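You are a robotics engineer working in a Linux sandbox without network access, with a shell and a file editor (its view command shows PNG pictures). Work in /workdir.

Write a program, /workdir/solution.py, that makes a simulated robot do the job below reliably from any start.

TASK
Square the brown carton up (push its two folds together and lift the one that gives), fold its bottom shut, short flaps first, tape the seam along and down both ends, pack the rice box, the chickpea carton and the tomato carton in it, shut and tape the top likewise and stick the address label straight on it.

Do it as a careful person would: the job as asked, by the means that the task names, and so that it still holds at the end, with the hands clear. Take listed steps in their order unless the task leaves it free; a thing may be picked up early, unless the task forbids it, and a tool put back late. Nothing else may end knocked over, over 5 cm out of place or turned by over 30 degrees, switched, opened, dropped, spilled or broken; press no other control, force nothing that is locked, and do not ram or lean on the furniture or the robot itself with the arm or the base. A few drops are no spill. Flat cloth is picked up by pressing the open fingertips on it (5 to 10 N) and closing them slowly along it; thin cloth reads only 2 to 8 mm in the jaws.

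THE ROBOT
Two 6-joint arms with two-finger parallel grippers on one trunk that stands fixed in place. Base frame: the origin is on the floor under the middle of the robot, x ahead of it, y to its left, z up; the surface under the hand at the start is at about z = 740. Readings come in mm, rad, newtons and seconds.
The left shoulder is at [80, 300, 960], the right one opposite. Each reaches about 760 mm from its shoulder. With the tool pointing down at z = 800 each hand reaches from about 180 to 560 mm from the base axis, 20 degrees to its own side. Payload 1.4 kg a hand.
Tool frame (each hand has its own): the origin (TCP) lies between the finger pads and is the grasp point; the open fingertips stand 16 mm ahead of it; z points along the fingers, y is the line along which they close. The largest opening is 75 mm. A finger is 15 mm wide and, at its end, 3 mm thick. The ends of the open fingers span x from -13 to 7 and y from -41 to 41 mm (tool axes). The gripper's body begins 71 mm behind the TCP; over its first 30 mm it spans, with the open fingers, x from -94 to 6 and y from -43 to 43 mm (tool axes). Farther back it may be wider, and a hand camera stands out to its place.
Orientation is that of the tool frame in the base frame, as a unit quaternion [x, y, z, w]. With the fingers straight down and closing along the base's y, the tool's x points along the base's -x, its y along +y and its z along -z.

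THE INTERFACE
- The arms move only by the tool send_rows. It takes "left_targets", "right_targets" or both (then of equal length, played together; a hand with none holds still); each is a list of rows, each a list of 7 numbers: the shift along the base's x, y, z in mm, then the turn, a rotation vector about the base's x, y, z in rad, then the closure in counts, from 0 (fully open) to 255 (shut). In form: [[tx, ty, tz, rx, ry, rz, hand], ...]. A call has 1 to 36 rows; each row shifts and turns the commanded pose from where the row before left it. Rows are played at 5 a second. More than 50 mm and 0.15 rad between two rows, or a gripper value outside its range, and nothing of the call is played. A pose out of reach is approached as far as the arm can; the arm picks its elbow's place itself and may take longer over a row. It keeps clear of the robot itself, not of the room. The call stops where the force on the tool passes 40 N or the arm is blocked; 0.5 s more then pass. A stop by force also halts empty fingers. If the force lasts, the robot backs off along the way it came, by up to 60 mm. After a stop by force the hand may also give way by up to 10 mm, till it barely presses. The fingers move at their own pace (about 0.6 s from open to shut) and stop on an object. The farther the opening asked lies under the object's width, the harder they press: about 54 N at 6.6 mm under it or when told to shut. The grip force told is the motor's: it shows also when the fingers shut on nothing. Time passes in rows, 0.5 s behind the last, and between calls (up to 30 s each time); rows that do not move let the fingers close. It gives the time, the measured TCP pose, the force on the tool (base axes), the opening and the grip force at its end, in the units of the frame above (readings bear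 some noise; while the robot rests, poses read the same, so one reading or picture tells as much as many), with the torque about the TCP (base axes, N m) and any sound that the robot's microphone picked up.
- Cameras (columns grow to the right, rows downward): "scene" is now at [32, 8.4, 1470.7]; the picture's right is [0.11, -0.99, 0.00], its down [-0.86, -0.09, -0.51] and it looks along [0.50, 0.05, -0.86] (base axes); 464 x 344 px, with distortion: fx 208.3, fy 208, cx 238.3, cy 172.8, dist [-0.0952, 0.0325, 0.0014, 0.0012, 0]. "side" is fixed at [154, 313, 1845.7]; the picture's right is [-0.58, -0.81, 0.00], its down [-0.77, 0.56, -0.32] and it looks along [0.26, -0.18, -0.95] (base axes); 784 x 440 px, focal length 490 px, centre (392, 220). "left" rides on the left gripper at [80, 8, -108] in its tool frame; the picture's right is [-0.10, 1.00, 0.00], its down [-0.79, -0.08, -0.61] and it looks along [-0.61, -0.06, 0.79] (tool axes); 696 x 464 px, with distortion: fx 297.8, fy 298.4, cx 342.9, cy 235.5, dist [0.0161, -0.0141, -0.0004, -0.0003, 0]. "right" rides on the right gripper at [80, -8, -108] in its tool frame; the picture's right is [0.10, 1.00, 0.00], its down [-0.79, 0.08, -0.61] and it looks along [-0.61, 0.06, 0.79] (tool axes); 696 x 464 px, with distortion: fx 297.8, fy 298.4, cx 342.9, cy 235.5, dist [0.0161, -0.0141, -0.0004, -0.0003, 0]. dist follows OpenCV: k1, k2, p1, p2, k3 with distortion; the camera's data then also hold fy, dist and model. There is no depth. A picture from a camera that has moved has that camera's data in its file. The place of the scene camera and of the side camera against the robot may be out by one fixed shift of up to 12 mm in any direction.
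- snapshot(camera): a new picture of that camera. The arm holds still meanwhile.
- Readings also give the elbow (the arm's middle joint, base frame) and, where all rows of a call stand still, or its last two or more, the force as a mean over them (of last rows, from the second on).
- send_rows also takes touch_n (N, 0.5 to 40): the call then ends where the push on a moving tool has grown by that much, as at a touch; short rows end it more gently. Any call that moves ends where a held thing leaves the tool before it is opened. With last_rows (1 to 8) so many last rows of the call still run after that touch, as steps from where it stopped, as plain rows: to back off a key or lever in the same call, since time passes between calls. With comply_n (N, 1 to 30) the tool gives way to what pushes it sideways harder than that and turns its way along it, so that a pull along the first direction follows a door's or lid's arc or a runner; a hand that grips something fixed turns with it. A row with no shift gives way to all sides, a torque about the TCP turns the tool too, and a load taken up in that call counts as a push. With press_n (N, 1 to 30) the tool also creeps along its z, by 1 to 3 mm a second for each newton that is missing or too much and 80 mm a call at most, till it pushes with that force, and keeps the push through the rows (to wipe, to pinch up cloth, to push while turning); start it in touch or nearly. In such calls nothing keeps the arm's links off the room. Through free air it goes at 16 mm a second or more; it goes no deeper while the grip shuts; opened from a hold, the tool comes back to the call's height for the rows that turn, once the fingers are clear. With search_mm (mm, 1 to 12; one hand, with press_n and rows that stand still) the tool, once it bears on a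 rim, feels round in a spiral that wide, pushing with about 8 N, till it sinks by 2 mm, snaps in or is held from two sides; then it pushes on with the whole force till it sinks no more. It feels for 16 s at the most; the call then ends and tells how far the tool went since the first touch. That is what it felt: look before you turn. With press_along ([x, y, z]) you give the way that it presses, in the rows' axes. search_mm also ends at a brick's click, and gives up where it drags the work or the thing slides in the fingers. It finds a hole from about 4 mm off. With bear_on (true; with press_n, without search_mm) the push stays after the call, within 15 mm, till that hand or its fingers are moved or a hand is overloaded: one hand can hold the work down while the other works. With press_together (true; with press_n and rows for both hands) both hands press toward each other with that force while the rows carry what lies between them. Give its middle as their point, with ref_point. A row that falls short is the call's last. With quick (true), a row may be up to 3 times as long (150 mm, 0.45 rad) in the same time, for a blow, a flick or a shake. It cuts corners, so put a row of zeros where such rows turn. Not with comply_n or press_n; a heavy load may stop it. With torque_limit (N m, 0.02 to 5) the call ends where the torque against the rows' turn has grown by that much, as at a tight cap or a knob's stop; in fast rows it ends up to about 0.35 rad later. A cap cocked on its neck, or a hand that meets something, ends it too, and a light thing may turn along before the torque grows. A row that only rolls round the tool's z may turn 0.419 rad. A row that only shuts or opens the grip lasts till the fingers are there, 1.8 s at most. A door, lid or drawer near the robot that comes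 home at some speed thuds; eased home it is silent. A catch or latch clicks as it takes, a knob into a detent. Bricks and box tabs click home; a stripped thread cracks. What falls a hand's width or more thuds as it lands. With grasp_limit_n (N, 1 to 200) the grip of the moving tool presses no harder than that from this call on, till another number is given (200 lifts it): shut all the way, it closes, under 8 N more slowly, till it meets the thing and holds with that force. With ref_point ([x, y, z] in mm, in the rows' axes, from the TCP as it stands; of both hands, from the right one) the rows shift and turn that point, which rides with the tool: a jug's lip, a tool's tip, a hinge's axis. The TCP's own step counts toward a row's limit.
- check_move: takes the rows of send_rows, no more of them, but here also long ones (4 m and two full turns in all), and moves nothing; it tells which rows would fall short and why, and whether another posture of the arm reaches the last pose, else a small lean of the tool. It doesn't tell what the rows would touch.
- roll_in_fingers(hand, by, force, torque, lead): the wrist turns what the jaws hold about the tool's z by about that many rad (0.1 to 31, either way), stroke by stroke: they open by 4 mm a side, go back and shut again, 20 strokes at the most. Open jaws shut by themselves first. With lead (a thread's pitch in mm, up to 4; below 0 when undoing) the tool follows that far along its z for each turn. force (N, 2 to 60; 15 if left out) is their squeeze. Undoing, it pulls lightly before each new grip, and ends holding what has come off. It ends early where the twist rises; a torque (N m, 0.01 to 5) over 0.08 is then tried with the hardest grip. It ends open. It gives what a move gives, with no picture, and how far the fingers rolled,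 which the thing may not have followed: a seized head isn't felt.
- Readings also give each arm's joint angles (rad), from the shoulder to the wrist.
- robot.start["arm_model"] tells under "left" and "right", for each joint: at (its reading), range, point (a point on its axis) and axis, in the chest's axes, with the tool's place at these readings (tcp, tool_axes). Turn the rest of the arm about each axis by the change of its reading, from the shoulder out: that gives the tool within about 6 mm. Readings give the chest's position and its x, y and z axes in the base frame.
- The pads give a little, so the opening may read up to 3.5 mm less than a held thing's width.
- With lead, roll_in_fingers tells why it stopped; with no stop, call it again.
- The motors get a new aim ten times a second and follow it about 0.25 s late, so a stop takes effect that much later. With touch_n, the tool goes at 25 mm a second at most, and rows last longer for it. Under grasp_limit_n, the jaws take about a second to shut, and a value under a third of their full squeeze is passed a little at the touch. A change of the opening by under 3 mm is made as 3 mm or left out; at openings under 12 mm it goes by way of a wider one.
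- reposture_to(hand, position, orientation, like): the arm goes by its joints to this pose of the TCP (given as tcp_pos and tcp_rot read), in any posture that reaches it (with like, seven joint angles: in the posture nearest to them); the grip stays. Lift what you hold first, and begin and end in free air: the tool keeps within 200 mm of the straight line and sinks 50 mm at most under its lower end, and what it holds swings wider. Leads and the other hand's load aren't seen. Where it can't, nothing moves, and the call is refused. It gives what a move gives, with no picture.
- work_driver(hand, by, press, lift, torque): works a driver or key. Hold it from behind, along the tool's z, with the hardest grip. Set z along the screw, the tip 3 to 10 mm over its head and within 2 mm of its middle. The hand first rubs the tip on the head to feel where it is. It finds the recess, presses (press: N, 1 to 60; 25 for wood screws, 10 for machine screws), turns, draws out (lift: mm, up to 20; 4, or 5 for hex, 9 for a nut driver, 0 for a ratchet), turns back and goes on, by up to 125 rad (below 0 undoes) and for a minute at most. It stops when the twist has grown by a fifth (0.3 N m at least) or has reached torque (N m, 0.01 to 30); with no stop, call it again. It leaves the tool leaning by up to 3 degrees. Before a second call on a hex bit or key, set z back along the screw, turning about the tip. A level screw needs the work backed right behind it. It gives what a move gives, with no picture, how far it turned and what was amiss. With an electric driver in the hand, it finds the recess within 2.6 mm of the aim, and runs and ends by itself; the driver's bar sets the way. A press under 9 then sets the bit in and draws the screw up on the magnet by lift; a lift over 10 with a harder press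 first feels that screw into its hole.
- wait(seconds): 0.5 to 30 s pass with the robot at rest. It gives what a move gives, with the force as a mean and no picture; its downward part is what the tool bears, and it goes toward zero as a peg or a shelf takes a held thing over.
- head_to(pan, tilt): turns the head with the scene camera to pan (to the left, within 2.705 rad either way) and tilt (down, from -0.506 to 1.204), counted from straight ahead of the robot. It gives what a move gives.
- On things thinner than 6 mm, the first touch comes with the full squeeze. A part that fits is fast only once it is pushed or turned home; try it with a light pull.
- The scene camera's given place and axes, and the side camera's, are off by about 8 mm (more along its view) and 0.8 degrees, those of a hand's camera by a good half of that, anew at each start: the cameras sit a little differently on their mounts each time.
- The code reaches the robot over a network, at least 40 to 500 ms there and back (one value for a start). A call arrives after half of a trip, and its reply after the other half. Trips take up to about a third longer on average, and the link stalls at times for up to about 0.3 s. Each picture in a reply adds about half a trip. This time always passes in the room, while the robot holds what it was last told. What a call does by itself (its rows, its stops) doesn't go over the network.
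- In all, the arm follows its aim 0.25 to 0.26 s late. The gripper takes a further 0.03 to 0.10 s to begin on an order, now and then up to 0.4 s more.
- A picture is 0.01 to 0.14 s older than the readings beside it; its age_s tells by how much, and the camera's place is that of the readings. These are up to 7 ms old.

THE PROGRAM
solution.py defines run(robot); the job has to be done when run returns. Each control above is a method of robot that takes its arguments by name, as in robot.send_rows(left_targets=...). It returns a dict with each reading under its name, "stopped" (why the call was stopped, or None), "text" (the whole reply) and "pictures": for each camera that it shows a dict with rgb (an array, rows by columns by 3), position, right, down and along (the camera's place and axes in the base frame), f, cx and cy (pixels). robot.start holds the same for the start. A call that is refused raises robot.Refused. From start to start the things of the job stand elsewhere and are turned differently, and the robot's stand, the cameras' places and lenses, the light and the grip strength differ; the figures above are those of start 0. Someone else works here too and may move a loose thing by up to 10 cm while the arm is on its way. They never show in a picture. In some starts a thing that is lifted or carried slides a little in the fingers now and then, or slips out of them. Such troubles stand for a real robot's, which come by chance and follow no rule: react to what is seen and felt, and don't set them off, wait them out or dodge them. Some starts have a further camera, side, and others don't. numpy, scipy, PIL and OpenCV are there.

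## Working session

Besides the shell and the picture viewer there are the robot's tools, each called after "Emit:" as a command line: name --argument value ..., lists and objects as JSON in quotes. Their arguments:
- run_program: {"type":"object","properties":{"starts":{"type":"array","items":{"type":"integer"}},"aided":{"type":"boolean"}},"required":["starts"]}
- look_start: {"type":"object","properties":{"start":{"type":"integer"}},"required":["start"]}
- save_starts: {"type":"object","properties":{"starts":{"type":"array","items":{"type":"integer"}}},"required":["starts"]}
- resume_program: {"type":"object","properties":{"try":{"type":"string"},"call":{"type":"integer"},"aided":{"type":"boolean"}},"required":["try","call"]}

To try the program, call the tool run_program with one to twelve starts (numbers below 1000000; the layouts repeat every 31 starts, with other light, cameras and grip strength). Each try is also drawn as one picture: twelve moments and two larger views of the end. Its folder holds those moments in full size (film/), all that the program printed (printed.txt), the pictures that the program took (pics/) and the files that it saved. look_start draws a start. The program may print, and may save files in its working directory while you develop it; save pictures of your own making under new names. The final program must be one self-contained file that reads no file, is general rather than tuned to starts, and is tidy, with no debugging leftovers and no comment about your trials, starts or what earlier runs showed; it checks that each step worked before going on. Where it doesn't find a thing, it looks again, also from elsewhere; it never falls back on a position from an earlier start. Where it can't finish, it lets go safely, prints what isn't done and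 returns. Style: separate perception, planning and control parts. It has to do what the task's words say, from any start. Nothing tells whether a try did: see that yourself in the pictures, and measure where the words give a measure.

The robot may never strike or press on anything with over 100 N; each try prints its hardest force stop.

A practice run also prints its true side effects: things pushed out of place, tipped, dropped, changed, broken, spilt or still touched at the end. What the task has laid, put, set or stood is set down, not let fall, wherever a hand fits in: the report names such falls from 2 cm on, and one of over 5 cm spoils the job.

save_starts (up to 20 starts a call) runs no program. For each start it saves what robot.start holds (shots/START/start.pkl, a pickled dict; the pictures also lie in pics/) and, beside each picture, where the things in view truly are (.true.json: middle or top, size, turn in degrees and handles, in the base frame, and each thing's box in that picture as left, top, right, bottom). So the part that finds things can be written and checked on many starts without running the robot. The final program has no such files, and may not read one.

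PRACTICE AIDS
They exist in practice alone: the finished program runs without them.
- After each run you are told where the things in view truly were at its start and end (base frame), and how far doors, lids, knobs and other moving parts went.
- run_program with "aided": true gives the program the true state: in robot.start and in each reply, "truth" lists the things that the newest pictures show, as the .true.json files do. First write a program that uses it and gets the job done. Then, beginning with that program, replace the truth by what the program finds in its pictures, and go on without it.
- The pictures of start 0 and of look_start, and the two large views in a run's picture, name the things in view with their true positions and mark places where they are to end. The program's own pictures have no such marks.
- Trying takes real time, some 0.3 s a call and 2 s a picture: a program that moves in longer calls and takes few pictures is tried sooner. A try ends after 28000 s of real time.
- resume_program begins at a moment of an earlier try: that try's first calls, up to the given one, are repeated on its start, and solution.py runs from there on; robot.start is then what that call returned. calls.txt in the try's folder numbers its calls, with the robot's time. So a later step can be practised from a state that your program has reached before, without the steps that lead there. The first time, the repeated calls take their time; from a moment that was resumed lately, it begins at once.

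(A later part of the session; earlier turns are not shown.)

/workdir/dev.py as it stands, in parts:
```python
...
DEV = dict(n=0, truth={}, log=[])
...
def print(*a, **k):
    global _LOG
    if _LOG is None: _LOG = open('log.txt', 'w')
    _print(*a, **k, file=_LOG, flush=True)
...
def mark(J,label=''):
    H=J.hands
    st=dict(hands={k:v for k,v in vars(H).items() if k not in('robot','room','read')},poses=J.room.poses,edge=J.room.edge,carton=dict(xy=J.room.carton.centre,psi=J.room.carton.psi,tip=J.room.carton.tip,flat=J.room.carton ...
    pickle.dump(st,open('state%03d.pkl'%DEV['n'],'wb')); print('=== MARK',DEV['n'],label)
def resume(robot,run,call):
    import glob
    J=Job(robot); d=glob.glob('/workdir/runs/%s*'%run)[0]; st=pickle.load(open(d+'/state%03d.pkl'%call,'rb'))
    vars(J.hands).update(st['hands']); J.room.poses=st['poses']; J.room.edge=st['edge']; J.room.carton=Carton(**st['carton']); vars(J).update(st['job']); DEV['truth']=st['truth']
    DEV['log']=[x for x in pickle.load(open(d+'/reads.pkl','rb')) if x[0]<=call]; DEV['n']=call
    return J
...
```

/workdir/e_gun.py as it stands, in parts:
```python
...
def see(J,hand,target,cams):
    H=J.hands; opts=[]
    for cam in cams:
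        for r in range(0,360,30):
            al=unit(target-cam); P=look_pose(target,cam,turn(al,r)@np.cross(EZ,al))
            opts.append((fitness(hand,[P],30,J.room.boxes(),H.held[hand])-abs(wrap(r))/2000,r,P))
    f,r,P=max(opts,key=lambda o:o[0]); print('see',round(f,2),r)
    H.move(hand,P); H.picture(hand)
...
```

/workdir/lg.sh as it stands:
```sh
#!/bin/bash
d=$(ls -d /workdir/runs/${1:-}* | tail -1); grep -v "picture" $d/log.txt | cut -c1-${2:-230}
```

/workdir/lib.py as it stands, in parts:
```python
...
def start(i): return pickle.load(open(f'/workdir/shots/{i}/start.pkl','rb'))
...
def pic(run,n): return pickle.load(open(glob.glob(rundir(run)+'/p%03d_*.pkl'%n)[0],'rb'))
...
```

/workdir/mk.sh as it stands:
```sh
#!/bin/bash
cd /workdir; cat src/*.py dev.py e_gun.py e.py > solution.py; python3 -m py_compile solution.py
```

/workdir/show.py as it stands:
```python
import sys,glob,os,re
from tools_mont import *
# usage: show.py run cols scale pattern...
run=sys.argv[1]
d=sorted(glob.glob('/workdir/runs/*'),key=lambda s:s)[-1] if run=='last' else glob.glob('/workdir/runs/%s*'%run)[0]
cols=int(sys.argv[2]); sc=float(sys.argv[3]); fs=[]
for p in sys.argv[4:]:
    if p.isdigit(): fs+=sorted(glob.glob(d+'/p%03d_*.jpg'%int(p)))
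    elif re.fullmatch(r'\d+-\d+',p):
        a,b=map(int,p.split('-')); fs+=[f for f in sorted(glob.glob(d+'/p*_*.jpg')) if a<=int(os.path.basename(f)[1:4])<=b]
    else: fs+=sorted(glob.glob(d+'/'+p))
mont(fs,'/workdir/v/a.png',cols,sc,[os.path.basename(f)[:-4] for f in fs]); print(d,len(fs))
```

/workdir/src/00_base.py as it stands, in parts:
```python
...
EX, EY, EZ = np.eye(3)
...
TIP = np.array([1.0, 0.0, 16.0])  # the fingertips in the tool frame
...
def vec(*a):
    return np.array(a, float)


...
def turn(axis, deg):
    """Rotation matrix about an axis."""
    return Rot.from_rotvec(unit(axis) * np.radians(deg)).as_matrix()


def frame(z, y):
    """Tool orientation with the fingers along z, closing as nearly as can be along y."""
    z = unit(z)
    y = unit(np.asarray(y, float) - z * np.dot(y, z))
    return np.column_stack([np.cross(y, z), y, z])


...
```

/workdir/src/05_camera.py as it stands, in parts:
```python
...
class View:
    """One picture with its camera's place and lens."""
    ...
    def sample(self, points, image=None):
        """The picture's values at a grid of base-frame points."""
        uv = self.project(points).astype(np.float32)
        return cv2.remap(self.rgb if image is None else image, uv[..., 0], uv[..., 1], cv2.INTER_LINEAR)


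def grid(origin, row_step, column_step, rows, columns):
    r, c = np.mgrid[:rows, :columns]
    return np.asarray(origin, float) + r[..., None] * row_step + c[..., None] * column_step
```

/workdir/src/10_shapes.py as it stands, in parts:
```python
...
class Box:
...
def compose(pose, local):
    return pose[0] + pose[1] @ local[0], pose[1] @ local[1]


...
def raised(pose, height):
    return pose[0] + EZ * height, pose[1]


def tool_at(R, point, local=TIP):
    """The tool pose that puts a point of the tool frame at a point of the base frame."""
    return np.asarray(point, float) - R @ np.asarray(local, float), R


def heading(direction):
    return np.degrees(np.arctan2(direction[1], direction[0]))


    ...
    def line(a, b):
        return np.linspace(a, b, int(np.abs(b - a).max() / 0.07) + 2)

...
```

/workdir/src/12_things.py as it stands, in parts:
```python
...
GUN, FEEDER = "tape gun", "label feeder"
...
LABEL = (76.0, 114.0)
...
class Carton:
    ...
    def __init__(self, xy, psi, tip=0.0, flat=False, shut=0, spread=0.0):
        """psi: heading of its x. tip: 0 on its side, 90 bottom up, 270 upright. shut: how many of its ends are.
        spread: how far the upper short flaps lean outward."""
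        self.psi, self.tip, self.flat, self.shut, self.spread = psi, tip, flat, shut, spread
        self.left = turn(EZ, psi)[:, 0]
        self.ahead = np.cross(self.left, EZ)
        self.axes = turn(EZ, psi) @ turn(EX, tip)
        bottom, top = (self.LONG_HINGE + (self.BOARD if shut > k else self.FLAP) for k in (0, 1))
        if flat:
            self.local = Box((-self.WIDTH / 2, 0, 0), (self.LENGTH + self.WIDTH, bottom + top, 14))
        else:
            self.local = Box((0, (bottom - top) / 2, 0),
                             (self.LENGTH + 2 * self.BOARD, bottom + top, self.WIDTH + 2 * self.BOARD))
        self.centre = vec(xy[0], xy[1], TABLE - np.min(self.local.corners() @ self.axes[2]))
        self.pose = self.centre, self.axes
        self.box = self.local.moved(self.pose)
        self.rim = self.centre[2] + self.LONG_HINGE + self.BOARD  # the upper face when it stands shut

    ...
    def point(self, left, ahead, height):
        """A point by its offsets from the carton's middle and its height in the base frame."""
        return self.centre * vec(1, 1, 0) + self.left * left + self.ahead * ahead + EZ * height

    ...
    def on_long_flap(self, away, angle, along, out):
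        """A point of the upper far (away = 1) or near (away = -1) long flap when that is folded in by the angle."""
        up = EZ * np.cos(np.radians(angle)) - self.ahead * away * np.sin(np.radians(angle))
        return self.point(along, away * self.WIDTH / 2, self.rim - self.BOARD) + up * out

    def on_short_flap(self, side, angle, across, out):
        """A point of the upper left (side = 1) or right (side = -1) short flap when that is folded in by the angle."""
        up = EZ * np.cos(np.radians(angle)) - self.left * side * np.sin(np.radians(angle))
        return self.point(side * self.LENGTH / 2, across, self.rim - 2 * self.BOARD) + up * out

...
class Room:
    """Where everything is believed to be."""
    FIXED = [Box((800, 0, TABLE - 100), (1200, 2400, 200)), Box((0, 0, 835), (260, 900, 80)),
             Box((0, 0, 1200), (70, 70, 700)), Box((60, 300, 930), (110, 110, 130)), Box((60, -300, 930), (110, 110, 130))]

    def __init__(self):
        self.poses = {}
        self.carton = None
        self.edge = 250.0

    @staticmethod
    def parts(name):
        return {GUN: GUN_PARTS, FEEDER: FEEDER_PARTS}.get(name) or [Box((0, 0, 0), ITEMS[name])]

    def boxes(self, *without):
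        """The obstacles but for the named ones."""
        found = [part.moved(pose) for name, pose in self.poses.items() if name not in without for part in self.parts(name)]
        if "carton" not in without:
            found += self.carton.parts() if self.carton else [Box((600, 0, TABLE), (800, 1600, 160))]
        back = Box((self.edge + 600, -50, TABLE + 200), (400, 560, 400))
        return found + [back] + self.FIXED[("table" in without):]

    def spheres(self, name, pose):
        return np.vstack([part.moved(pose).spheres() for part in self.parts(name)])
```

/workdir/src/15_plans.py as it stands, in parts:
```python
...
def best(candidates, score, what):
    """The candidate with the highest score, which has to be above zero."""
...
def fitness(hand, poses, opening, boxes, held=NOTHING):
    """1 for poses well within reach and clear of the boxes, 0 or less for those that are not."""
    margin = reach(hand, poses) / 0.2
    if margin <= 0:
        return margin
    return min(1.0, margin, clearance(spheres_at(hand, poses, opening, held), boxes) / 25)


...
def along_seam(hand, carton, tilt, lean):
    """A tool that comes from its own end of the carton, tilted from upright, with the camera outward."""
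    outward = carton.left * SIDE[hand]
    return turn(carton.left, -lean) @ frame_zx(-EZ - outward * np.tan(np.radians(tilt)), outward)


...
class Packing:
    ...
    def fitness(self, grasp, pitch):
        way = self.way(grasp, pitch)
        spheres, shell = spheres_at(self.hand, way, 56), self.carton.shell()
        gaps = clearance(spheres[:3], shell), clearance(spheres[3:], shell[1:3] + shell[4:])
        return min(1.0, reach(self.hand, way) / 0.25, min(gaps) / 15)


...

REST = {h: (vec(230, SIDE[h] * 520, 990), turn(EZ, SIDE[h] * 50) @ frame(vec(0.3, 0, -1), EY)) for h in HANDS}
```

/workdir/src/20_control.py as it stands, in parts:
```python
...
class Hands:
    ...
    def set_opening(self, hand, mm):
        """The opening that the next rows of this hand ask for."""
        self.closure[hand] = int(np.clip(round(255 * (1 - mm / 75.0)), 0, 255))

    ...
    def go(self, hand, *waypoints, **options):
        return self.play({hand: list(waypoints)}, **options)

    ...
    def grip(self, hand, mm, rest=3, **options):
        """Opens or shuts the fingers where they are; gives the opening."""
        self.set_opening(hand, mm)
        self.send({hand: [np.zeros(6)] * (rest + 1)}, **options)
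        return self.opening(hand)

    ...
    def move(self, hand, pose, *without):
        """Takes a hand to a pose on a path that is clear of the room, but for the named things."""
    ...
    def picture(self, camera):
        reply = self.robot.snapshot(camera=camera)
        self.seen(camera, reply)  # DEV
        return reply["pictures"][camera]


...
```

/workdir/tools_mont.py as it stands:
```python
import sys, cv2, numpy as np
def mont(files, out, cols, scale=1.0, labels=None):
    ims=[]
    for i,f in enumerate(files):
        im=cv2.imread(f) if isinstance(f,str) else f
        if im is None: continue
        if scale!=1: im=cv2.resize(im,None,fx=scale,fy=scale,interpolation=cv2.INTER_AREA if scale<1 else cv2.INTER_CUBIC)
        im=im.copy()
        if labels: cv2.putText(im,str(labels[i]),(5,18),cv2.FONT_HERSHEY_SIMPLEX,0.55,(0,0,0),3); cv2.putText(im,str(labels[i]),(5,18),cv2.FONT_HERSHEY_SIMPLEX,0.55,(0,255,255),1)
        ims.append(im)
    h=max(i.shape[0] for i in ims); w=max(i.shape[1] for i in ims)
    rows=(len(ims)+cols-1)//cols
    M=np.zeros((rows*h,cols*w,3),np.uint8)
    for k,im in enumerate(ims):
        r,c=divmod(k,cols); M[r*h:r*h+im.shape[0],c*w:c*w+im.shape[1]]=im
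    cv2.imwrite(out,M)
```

View /workdir/v/a.png

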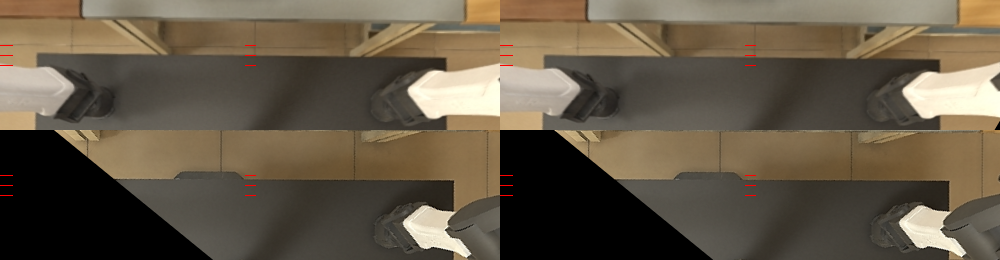

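```bash
cd /workdir
sed -i 's/Box((0, 0, 835), (260, 900, 80))/Box((0, 0, 850), (320, 830, 84))/' src/12_things.py
python3 - <<'E'
s=open('src/15_plans.py').read()
s=s.replace('''REST = {''','''def pinch(pitch, roll):
    """The left tool, in the label's frame, with the label's free end between the pads."""
    return vec(0, -LABEL[1] / 2, 0), turn(EX, -pitch) @ frame(EY, EZ * roll)


class Labelling:
    """The left hand lays the label on the near half of the top, and the right fingertips press it down."""
    ACROSS, PITCH = -38.0, 30.0

    def __init__(self, room):
        self.carton = c = room.carton
        self.place = c.point(0, self.ACROSS, c.rim), turn(EZ, heading(c.ahead) + 180)
        feeder, boxes = room.poses[FEEDER], room.boxes(FEEDER)

        def score(choice):
            self.grasp, self.roll = pinch(*choice), choice[1]
            tool = compose(feeder, self.grasp)
            taking = [tool, raised(tool, 70), compose(tool, (-EZ * 50, np.eye(3)))]
            return min(fitness("left", taking, 25, boxes),
                       fitness("left", [self.laying(5), self.laying(90)], 0, room.boxes("carton"))) - choice[0] / 300

        score(best(itertools.product((0, 10, 20, 30), (1, -1)), score, "take the label"))

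    def laying(self, height, back=0.0):
        p, R = compose(self.place, pinch(self.PITCH, self.roll))
        return p + EZ * (height + TIP[2] * np.sin(np.radians(self.PITCH))) + self.carton.left * back, R

    def pressing(self, hand, along, across, height, force=0.0):
        c = self.carton
        return tool_at(along_seam(hand, c, 30, 10), c.point(along, self.ACROSS + across, c.rim + height)) + ([(-EZ * force, TIP)],)


REST = {''')
open('src/15_plans.py','w').write(s)
E
cat > e.py <<'E'
def lab(H,*cams):
    H.picture('side'); t=DEV['last_truth'].get('address label'); print('     label',t and {k:v for k,v in t.items() if k not in('name','box')})
    for c in cams: H.picture(c)
def exp(robot):
    J=resume(robot,'053_start20',357); H=J.hands; room=J.room
    room.poses.pop(GUN)
    P=Labelling(room); tool=compose(room.poses[FEEDER],P.grasp)
    H.set_opening('left',26)
    H.move('left',compose(tool,(-EZ*50,np.eye(3)))); lab(H,'left')
    H.go('left',tool,speed=50,rest=1); lab(H,'left')
    H.grip('left',0,grasp_limit_n=20); lab(H,'left')
    H.go('left',raised(tool,25),speed=30); lab(H,'left')
    H.go('left',raised(tool,90),speed=60); lab(H,'left')
    H.move('left',P.laying(100))
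    c=room.carton
    see(J,'right',c.point(0,-38,c.rim+40),[c.point(a,b,c.rim+z) for a in (-250,-150) for b in (-200,-150,150) for z in (120,180)])
    lab(H,'left'); mark(J,'over')
    for z in (60,45,30,15,4):
        H.go('left',P.laying(z,-13*(z/48)**2 if z<50 else -13),speed=40); lab(H,'right')
    mark(J,'laid')
E
./mk.sh; python3 dry.py 20 053_start20 357 | cut -c1-200
```

```text
    best take the label 0.08 (30, -1)
     label {'centre': [658.0, 221.0, 815.0], 'size': [76.0, 114.0, 0.0], 'yaw': -88.0, 'tilt': 0, 'foot_top_z': [814.0, 816.0]}
     label {'centre': [658.0, 221.0, 815.0], 'size': [76.0, 114.0, 0.0], 'yaw': -88.0, 'tilt': 0, 'foot_top_z': [814.0, 816.0]}
     label {'centre': [658.0, 221.0, 815.0], 'size': [76.0, 114.0, 0.0], 'yaw': -88.0, 'tilt': 0, 'foot_top_z': [814.0, 816.0]}
     label {'centre': [658.0, 221.0, 815.0], 'size': [76.0, 114.0, 0.0], 'yaw': -88.0, 'tilt': 0, 'foot_top_z': [814.0, 816.0]}
     label {'centre': [658.0, 221.0, 815.0], 'size': [76.0, 114.0, 0.0], 'yaw': -88.0, 'tilt': 0, 'foot_top_z': [814.0, 816.0]}
see 1.0 0
     label {'centre': [658.0, 221.0, 815.0], 'size': [76.0, 114.0, 0.0], 'yaw': -88.0, 'tilt': 0, 'foot_top_z': [814.0, 816.0]}
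=== MARK 377 over
     label {'centre': [658.0, 221.0, 815.0], 'size': [76.0, 114.0, 0.0], 'yaw': -88.0, 'tilt': 0, 'foot_top_z': [814.0, 816.0]}
     label {'centre': [658.0, 221.0, 815.0], 'size': [76.0, 114.0, 0.0], 'yaw': -88.0, 'tilt': 0, 'foot_top_z': [814.0, 816.0]}
     label {'centre': [658.0, 221.0, 815.0], 'size': [76.0, 114.0, 0.0], 'yaw': -88.0, 'tilt': 0, 'foot_top_z': [814.0, 816.0]}
     label {'centre': [658.0, 221.0, 815.0], 'size': [76.0, 114.0, 0.0], 'yaw': -88.0, 'tilt': 0, 'foot_top_z': [814.0, 816.0]}
     label {'centre': [658.0, 221.0, 815.0], 'size': [76.0, 114.0, 0.0], 'yaw': -88.0, 'tilt': 0, 'foot_top_z': [814.0, 816.0]}
=== MARK 392 laid
calls 35 t 726.6000000000001
```

```bash
cd /workdir; sed -i "s/'053_start20',357/'053_start20',346/; s/    room.poses.pop(GUN)/    room.poses.pop(GUN); room.carton=room.carton.but(xy=(457,-72))/" e.py; sed -i "s/{k:v for k,v in t.items() if k not in('name','box')}/[t[k] for k in ('centre','yaw','tilt','foot_top_z','size') if k in t]/" e.py; ./mk.sh; python3 dry.py 20 053_start20 346 | cut -c1-200 | grep -v label; ./mk.sh;  python3 dry.py 20 053_start20 346 | grep best
```

```text
see 1.0 0
=== MARK 366 over
=== MARK 381 laid
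calls 35 t 697.4
    best take the label 0.93 (20, -1)
```

Emit:
resume_program --try "053_start20" --call 346 --aided true

```text
start 20: the program ran to its end; ended at 704 s after 35 calls; force stops 0; side effects: kit label is still touched; picture: runs/054_start20/film.png
truly, at the start (base frame, mm): brown carton middle [498.0, -26.0, 742.0], turned -85.0 degrees; rice box middle [381.0, 338.0, 760.0], turned 3.0 degrees; brown carton inside top [454.0, -30.0, 828.0], turned -85.0 degrees; chickpea carton middle [424.0, 209.0, 761.0], turned 163.0 degrees; tomato carton middle [335.0, -531.0, 759.0], turned 114.0 degrees; address label middle [658.0, 221.0, 815.0], turned -88.0 degrees; brown carton back bottom flap middle [419.0, -203.0, 752.0], turned to 0.0 degrees (shut 90.0, open 0.0); brown carton front bottom flap middle [405.0, -34.0, 742.0], turned to 0.0 degrees (shut 90.0, open 0.0); brown carton left bottom flap middle [406.0, 2.0, 749.0], turned to 0.0 degrees (shut 90.0, open 0.0); brown carton back wall middle [512.0, -195.0, 752.0], turned to 178.0 degrees (shut 90.0, open 0.0); brown carton left wall middle [496.0, 9.0, 749.0], turned to 2.0 degrees (shut 90.0, open 0.0); brown carton left top flap middle [585.0, 16.0, 749.0], turned to 0.0 degrees (shut 90.0, open 0.0); brown carton back top flap middle [606.0, -188.0, 752.0], turned to 0.0 degrees (shut 90.0, open 0.0); label feeder middle [684.0, 222.0, 777.0], turned -88.0 degrees; brown carton front top flap middle [592.0, -19.0, 742.0], turned to 0.0 degrees (shut 90.0, open 0.0); red tape gun middle [556.0, -405.0, 769.0], turned 7.0 degrees
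truly, at the end (base frame, mm): brown carton middle [542.0, -47.0, 792.0], turned -76.0 degrees; address label middle [424.0, -76.0, 856.0], turned -165.0 degrees; brown carton left top flap middle [441.0, 5.0, 837.0], turned to 93.0 degrees (shut 90.0, open 0.0); brown carton back top flap middle [417.0, -86.0, 843.0], turned to 89.8 degrees (shut 90.0, open 0.0); brown carton front top flap middle [500.0, -58.0, 843.0], turned to 90.2 degrees (shut 90.0, open 0.0); brown carton left wall middle [428.0, 46.0, 792.0], turned to 87.8 degrees (shut 90.0, open 0.0); brown carton back wall middle [375.0, -96.0, 792.0], turned to 92.2 degrees (shut 90.0, open 0.0); brown carton left bottom flap middle [441.0, 5.0, 745.0], turned to 89.7 degrees (shut 90.0, open 0.0); brown carton back bottom flap middle [417.0, -86.0, 742.0], turned to 90.0 degrees (shut 90.0, open 0.0); brown carton right top flap middle [477.0, -148.0, 839.0], turned to 90.0 degrees (shut 90.0, open 0.0); brown carton right bottom flap middle [477.0, -148.0, 745.0], turned to 89.7 degrees (shut 90.0, open 0.0); brown carton right wall middle [489.0, -190.0, 792.0], turned to 87.8 degrees (shut 90.0, open 0.0); label feeder middle [671.0, 224.0, 777.0], turned -88.0 degrees; red tape gun middle [488.0, -600.0, 769.0], turned 21.0 degrees; leaflet middle [850.0, -139.0, 873.0], turned -91.0 degrees
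truly, parts that move: brown carton back bottom flap turns from 90 (shut) to 0 (open) degrees: 0 at the start, 0 to 90 on the way, 90 at the end; brown carton front bottom flap turns from 90 (shut) to 0 (open) degrees: 0 at the start, 0 to 90 on the way, 90 at the end; brown carton left bottom flap turns from 90 (shut) to 0 (open) degrees: 0 at the start, 0 to 89.7 on the way, 89.7 at the end; brown carton back wall turns from 90 (shut) to 0 (open) degrees: 178 at the start, 92.2 to 178 on the way, 92.2 at the end; brown carton left wall turns from 90 (shut) to 0 (open) degrees: 2 at the start, 2 to 87.8 on the way, 87.8 at the end; brown carton left top flap turns from 90 (shut) to 0 (open) degrees: 0 at the start, 0 to 93.3 on the way, 93 at the end; brown carton back top flap turns from 90 (shut) to 0 (open) degrees: 0 at the start, 0 to 89.8 on the way, 89.8 at the end; brown carton front top flap turns from 90 (shut) to 0 (open) degrees: 0 at the start, 0 to 90.3 on the way, 90.2 at the end
```

```bash
cd /workdir; ./lg.sh 054 170; python3 show.py 054 4 0.5 '*left*' '*right*'
```

```text
    best take the label 0.93 (20, -1)
347 t678.9 | l [554 217 832] e[-1.3 -0.6 -0.1] r[0 0 0] F[0 0 0] o26.0 
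     label [[658.0, 221.0, 815.0], -88.0, 0, [814.0, 816.0], [76.0, 114.0, 0.0]]
350 t681.3 | l [601 219 815] e[2.6 -0.3 5.1] r[0 -1 0] F[-1 0 1] o26.0 
     label [[658.0, 221.0, 815.0], -88.0, 0, [814.0, 816.0], [76.0, 114.0, 0.0]]
353 t684.2 | l [601 219 815] e[4.9 -0.2 14.1] r[0 -3 0] F[-8 1 5] o5.2 
     label [[658.0, 221.0, 818.0], -87.0, 0, [815.0, 820.0], [76.0, 114.0, 0.0]]
356 t686.1 | l [601 219 840] e[-0.1 0.7 -6. ] r[0 1 0] F[9 -3 -8] o5.9 
     label [[652.0, 222.0, 819.0], -88.0, 0, [815.0, 822.0], [76.0, 114.0, 0.0]]
359 t687.9 | l [600 221 866] e[0. 0. 0.] r[0 0 0] F[0 0 1] o0.2 stopped in row 4 (left hand): the held thing left the tool; the commanded pose is now the measured one
     label [[653.0, 223.0, 836.0], -88.0, 23, [815.0, 857.0], [76.0, 114.0, 0.0]]
362 t691.4 | l [406 -27 956] e[1.1 0.7 -1. ] r[0 0 0] F[-1 0 -1] o0.2 
see 1.0 0
363 t695.7 | r [368 -242 931] e[-16.8 -21.  6.6] r[1 0 -8] F[0 0 0] o59.8 
     label [[420.0, -61.0, 912.0], -164.0, 45, [873.0, 951.0], [76.0, 114.0, 0.0]]
=== MARK 366 over
367 t698.0 | l [409 -39 916] e[-1.2 -0.7 2.4] r[0 0 0] F[-1 0 1] o0.2 
     label [[424.0, -77.0, 879.0], -164.0, 39, [845.0, 914.0], [76.0, 114.0, 0.0]]
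370 t699.3 | l [408 -38 901] e[-0.4 -0.5 2.7] r[0 0 0] F[0 0 1] o0.2 
     label [[425.0, -81.0, 872.0], -164.0, 29, [845.0, 899.0], [76.0, 114.0, 0.0]]
373 t700.8 | l [407 -32 886] e[-0.6 -0.7 2.8] r[0 0 0] F[0 0 0] o0.2 
     label [[423.0, -78.0, 864.0], -164.0, 19, [845.0, 884.0], [76.0, 114.0, 0.0]]
376 t702.1 | l [406 -28 871] e[-0.5 -0.9 2.6] r[0 0 0] F[-1 0 2] o0.2 
     label [[423.0, -76.0, 857.0], -164.0, 3, [845.0, 869.0], [76.0, 114.0, 0.0]]
379 t703.4 | l [406 -27 860] e[-0.7 -2.3 9.8] r[-2 -1 -1] F[-3 1 4] o0.2 
     label [[424.0, -76.0, 856.0], -165.0, 2, [845.0, 866.0], [76.0, 114.0, 0.0]]
=== MARK 381 laid
/workdir/runs/054_start20 24
```

View /workdir/v/a.png

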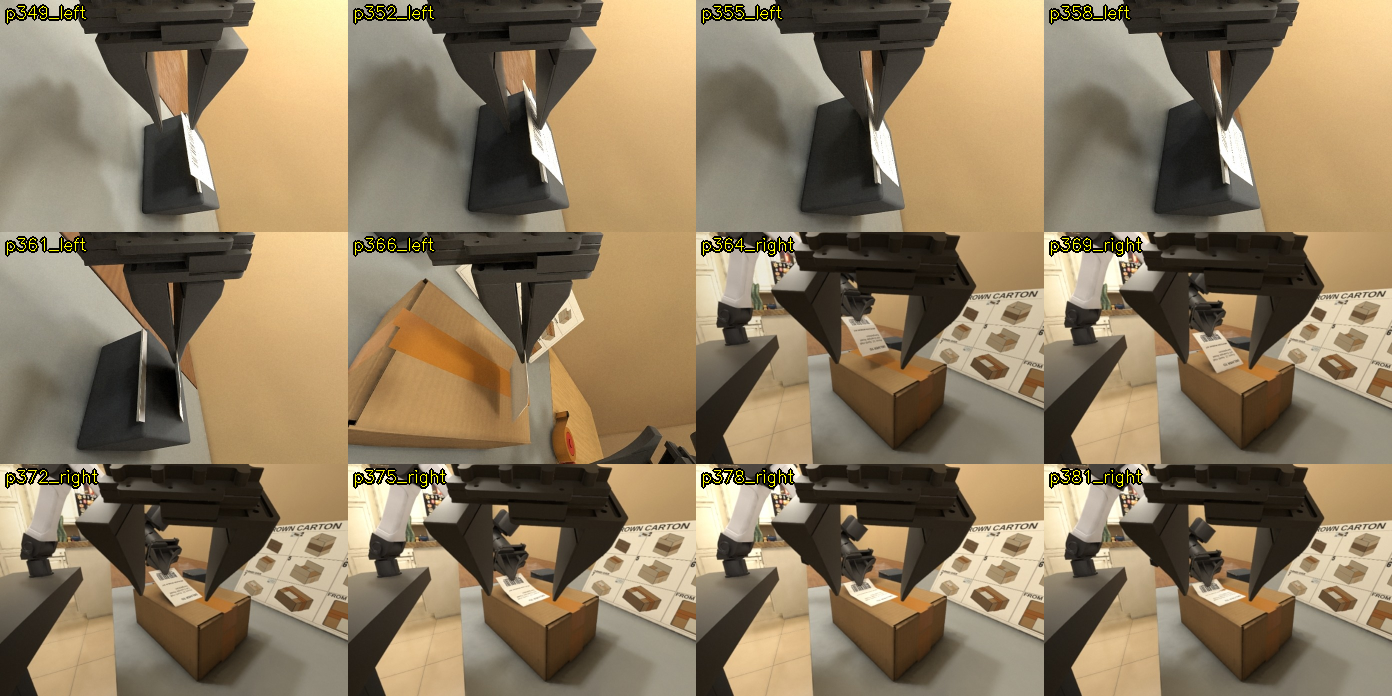

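```bash
cd /workdir; cat > t20.py <<'E'
from lib import *
P=pic('054',360); print(P['truth'].get('label feeder'), pic('054',348)['truth'].get('label feeder'))
ims=[]
for n,box in ((349,(250,170,470,450)),(361,(190,170,410,450))):
    im=pic('054',n)['pic']['rgb'][::-1,::-1][box[1]:box[3],box[0]:box[2]]; ims.append(cv2.resize(np.rot90(im),None,fx=2,fy=2,interpolation=cv2.INTER_CUBIC))
v=View(P['pic']); 
for n in (348,360):
    v=View(pic('054',n)['pic']); im=v.sample(grid((780,320,813),-EX/2,-EY/2,440,380)).copy()
    for x in range(580,780,20): cv2.line(im,(0,(780-x)*2),(15,(780-x)*2),(255,0,0)); cv2.putText(im,str(x),(18,(780-x)*2+4),0,0.35,(255,0,0))
    ims.append(im)
cv2.imwrite('v/a.png',np.hstack(ims)[:,:,::-1])
E
python3 t20.py
```

```text
{'name': 'label feeder', 'centre': [671.0, 224.0, 777.0], 'size': [120.0, 118.0, 75.0], 'yaw': -88.0, 'tilt': 0, 'foot_top_z': [740.0, 815.0]} {'name': 'label feeder', 'centre': [684.0, 222.0, 777.0], 'size': [120.0, 118.0, 75.0], 'yaw': -88.0, 'tilt': 0, 'foot_top_z': [740.0, 815.0]}
```

View /workdir/v/a.png

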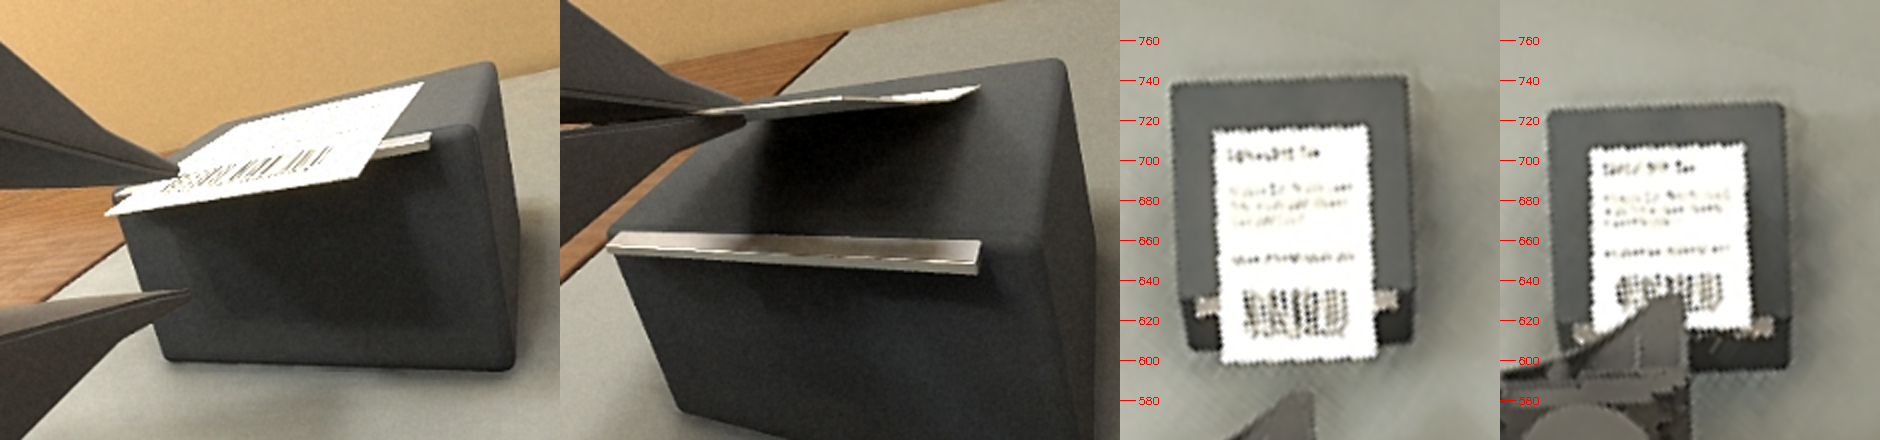

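```bash
cd /workdir
python3 - <<'E'
s=open('src/12_things.py').read()
s=s.replace("(self.BOARD if shut > k else self.FLAP)","(self.BOARD / 2 if shut > k else self.FLAP)").replace("self.LONG_HINGE + self.BOARD  # the upper","self.LONG_HINGE + self.BOARD / 2  # the upper")
s=s.replace("self.rim - self.BOARD) + up * out","self.rim - self.BOARD / 2) + up * out").replace("self.rim - 2 * self.BOARD) + up * out","self.rim - 1.5 * self.BOARD) + up * out")
open('src/12_things.py','w').write(s)
E
cat > e.py <<'E'
def lab(H,*cams):
    H.picture('side'); t=DEV['last_truth'].get('address label'); print('     label',t and [t[k] for k in ('centre','yaw','tilt','foot_top_z') if k in t])
    for c in cams: H.picture(c)
def exp(robot):
    J=resume(robot,'054_start20',381); H=J.hands; room=J.room
    P=Labelling(room)
    H.set_opening('right',0)
    H.move('right',P.pressing('right',-35,0,40)[:2])
    H.go('right',P.pressing('right',-35,0,0),P.pressing('right',-35,0,0,6),speed=60,rest=2); lab(H,'right')
    H.go('left',P.laying(8,-13),speed=40)
    H.grip('left',14); lab(H,'left')
    H.go('left',P.laying(8,5),speed=20); lab(H,'left')
    H.go('left',P.laying(8,30),speed=20); lab(H,'left')
    H.go('left',P.laying(40,80),speed=80); lab(H,'left','right')
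    H.move('left',REST['left']); mark(J,'released')
    H.go('right',P.pressing('right',-35,0,0,4),P.pressing('right',48,0,0,4),speed=50); lab(H,'right')
    H.go('right',P.pressing('right',48,0,40),speed=80); lab(H,'right')
    H.move('right',REST['right']); lab(H,'scene'); mark(J,'done')
E
./mk.sh; python3 dry.py 20 054_start20 381 | cut -c1-200 | grep -v "  label"
```

```text
    best take the label 0.93 (20, -1)
=== MARK 400 released
=== MARK 409 done
calls 28 t 726.8999999999997
```

Emit:
resume_program --try "054_start20" --call 381 --aided true

```text
start 20: the program ran to its end; ended at 732 s after 28 calls; force stops 0; side effects: none; picture: runs/055_start20/film.png
truly, at the start (base frame, mm): brown carton middle [498.0, -26.0, 742.0], turned -85.0 degrees; rice box middle [381.0, 338.0, 760.0], turned 3.0 degrees; brown carton inside top [454.0, -30.0, 828.0], turned -85.0 degrees; chickpea carton middle [424.0, 209.0, 761.0], turned 163.0 degrees; tomato carton middle [335.0, -531.0, 759.0], turned 114.0 degrees; address label middle [658.0, 221.0, 815.0], turned -88.0 degrees; brown carton back bottom flap middle [419.0, -203.0, 752.0], turned to 0.0 degrees (shut 90.0, open 0.0); brown carton front bottom flap middle [405.0, -34.0, 742.0], turned to 0.0 degrees (shut 90.0, open 0.0); brown carton left bottom flap middle [406.0, 2.0, 749.0], turned to 0.0 degrees (shut 90.0, open 0.0); brown carton back wall middle [512.0, -195.0, 752.0], turned to 178.0 degrees (shut 90.0, open 0.0); brown carton left wall middle [496.0, 9.0, 749.0], turned to 2.0 degrees (shut 90.0, open 0.0); brown carton left top flap middle [585.0, 16.0, 749.0], turned to 0.0 degrees (shut 90.0, open 0.0); brown carton back top flap middle [606.0, -188.0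, 752.0], turned to 0.0 degrees (shut 90.0, open 0.0); label feeder middle [684.0, 222.0, 777.0], turned -88.0 degrees; brown carton front top flap middle [592.0, -19.0, 742.0], turned to 0.0 degrees (shut 90.0, open 0.0); red tape gun middle [556.0, -405.0, 769.0], turned 7.0 degrees
truly, at the end (base frame, mm): chickpea carton middle [429.0, -66.0, 767.0], turned 105.0 degrees; address label middle [426.0, -32.0, 846.0], turned -168.0 degrees; red tape gun middle [488.0, -600.0, 769.0], turned 21.0 degrees
truly, parts that move: brown carton back bottom flap turns from 90 (shut) to 0 (open) degrees: 0 at the start, 0 to 90 on the way, 90 at the end; brown carton front bottom flap turns from 90 (shut) to 0 (open) degrees: 0 at the start, 0 to 0 on the way, 0 at the end; brown carton left bottom flap turns from 90 (shut) to 0 (open) degrees: 0 at the start, 0 to 89.7 on the way, 89.7 at the end; brown carton back wall turns from 90 (shut) to 0 (open) degrees: 178 at the start, 92.2 to 178 on the way, 92.2 at the end; brown carton left wall turns from 90 (shut) to 0 (open) degrees: 2 at the start, 2 to 87.8 on the way, 87.8 at the end; brown carton left top flap turns from 90 (shut) to 0 (open) degrees: 0 at the start, 0 to 93 on the way, 93 at the end; brown carton back top flap turns from 90 (shut) to 0 (open) degrees: 0 at the start, 0 to 90.3 on the way, 90.3 at the end; brown carton front top flap turns from 90 (shut) to 0 (open) degrees: 0 at the start, 0 to 90.3 on the way, 90.2 at the end
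```

```bash
cd /workdir; ./lg.sh 055 170; python3 show.py 055 5 0.42 '*left*' '*right*' '*scene*'
```

```text
    best take the label 0.93 (20, -1)
382 t705.8 | r [429 -123 899] e[-0.2 1.3 0.3] r[0 0 0] F[-2 0 0] o0.0 
383 t707.8 | r [423 -129 853] e[4.6 6.3 12. ] r[2 -2 1] F[-1 -3 22] o0.0 
     label [[423.0, -76.0, 855.0], -166.0, 0, [845.0, 864.0]]
386 t709.1 | l [409 -39 860] e[-2.3 4.1 7.4] r[-1 -1 -2] F[-9 20 12] o0.2 
387 t711.4 | l [408 -34 873] e[0. 0. 0.] r[0 0 0] F[0 -1 0] o14.2 left OUT: row 1 (row 1: the arm can't take that pose from this posture; short by 0.0 mm and 0.052 rad)
     label [[426.0, -78.0, 853.0], -166.0, 0, [845.0, 861.0]]
390 t713.5 | l [404 -22 860] e[6.1 -13.  6.8] r[-3 -2 -1] F[2 -2 4] o13.8 
     label [[425.0, -78.0, 852.0], -166.0, 0, [845.0, 859.0]]
393 t715.8 | l [398  2 860] e[5.2 -15.1  5.9] r[-3 -2 -1] F[1 -3 5] o13.8 
     label [[425.0, -76.0, 847.0], -166.0, 0, [845.0, 849.0]]
396 t717.5 | l [385 50 892] e[1.8 -6.6 -11.8] r[1 0 0] F[0 -1 -1] o14.2 
     label [[425.0, -76.0, 846.0], -166.0, 0, [845.0, 847.0]]
400 t722.4 | l [230 520 990] e[1.5 -5.4 -11.5] r[0 0 1] F[0 0 -1] o14.2 
=== MARK 400 released
401 t725.0 | r [403 -48 854] e[22.4 -26.  9.1] r[-7 -6 -3] F[0 -12 28] o0.0 
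     label [[427.0, -37.0, 846.0], -167.0, 0, [844.0, 847.0]]
404 t726.5 | r [407 -43 899] e[1.2 -2.8 -2.8] r[-1 0 0] F[0 0 -1] o0.0 
     label [[426.0, -32.0, 846.0], -168.0, 0, [844.0, 847.0]]
407 t731.8 | r [230 -520 990] e[0.8 -0.8 -1.2] r[0 0 0] F[0 -2 0] o0.0 
     label [[426.0, -32.0, 846.0], -168.0, 0, [844.0, 847.0]]
=== MARK 409 done
/workdir/runs/055_start20 18
```

View /workdir/v/a.png

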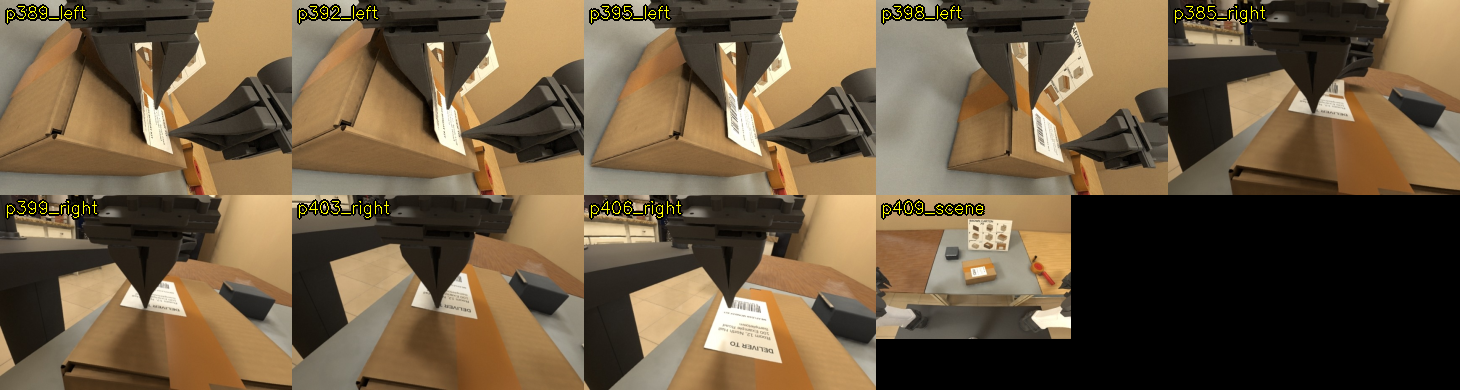

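```bash
cd /workdir
cat > t20.py <<'E'
from lib import *
ims=[start(i)['pictures']['scene']['rgb'][20:330,30:450] for i in (0,2,3,5,8,10,13,16,18,23,26,30)]
cv2.imwrite('v/a.png',np.vstack([np.hstack(ims[k:k+4]) for k in (0,4,8)])[:,:,::-1])
print([ (np.round(start(i)['pictures']['scene']['position']).tolist(), np.round(start(i)['head pan, tilt'],2).tolist(),round(start(i)['pictures']['scene']['f'])) for i in (0,2,3,5)], start(0).keys())
E
python3 t20.py
```

```text
[([32.0, 8.0, 1471.0], [0.11, 1.04], 208), ([32.0, 6.0, 1470.0], [0.08, 1.05], 259), ([38.0, 8.0, 1477.0], [0.09, 0.96], 198), ([35.0, -6.0, 1473.0], [-0.07, 1.01], 251)] dict_keys(['stopped', 'text', 'clock', 'left_tcp_pos', 'left_tcp_rot', 'left_ft_force', 'left_ft_torque', 'left_opening', 'left_gripper_force', 'left_joint angles', 'left_elbow', 'right_tcp_pos', 'right_tcp_rot', 'right_ft_force', 'right_ft_torque', 'right_opening', 'right_gripper_force', 'right_joint angles', 'right_elbow', 'chest position', 'chest axes', 'head pan, tilt', 'pictures', 'arm_model'])
```

View /workdir/v/a.png

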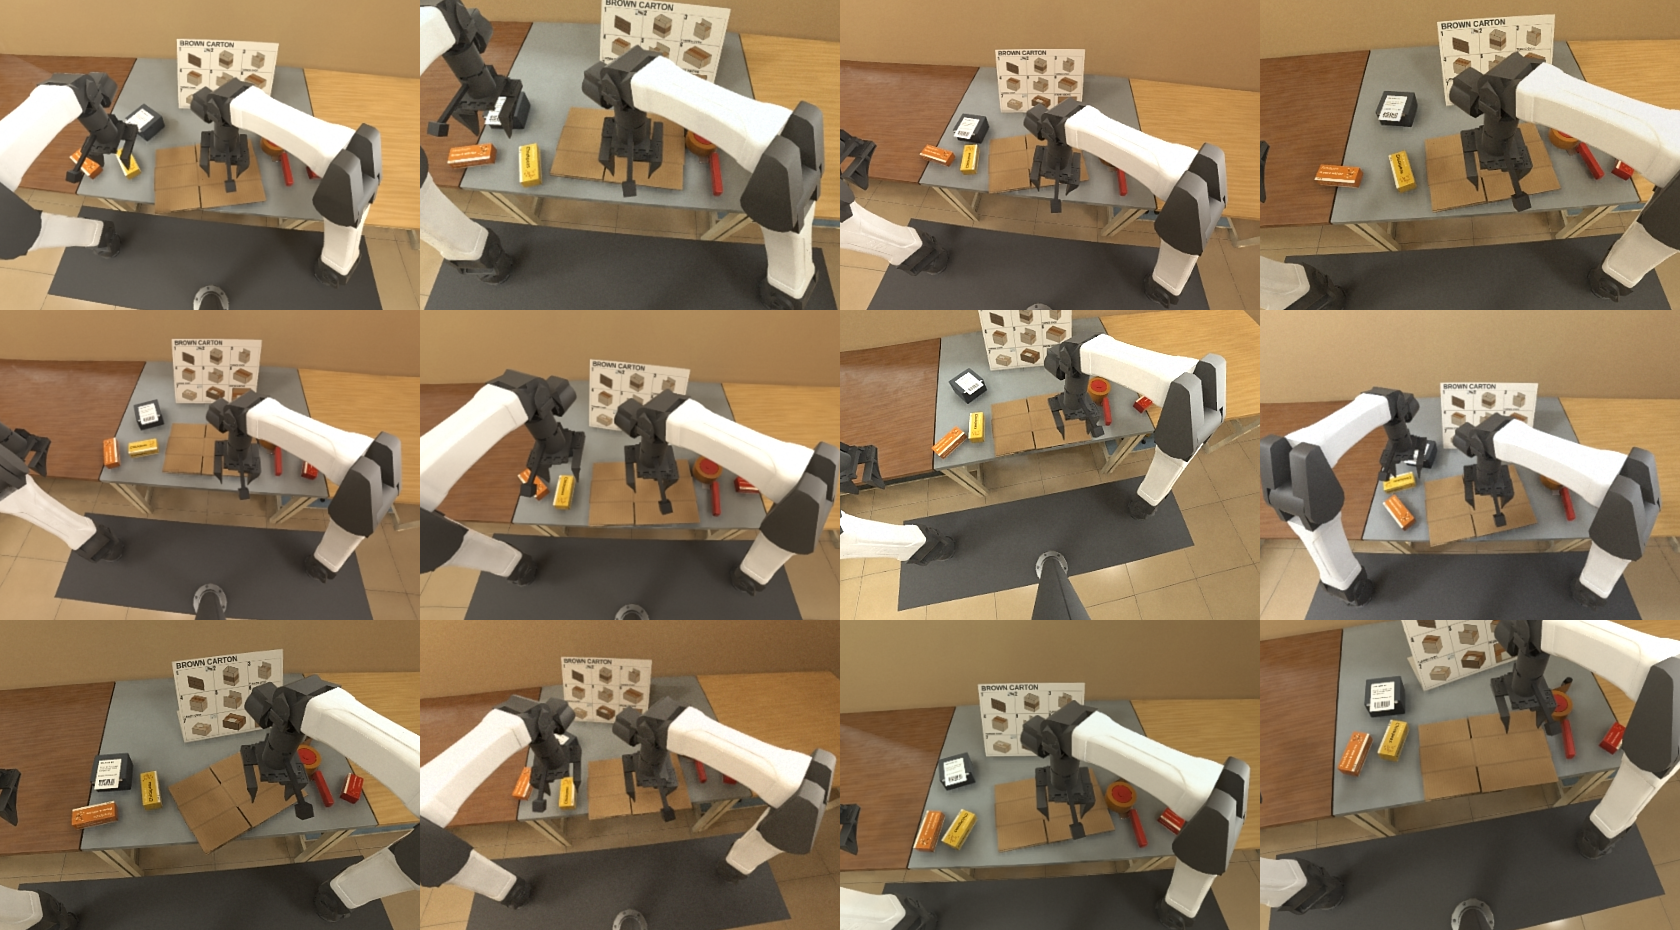

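```bash
cd /workdir; cat > t20.py <<'E'
from lib import *
a=pic('053',299)['pic']['rgb'][::-1,::-1]
b=[cv2.resize(pic('053',n)['pic']['rgb'][110:226,150:324],None,fx=2,fy=2,interpolation=cv2.INTER_CUBIC) for n in (314,317,320,345)]
cv2.imwrite('v/a.png',np.hstack([a,np.vstack([np.hstack(b[:2]),np.hstack(b[2:])])])[:,:,::-1])
E
python3 t20.py
```

```text
(no output)
```

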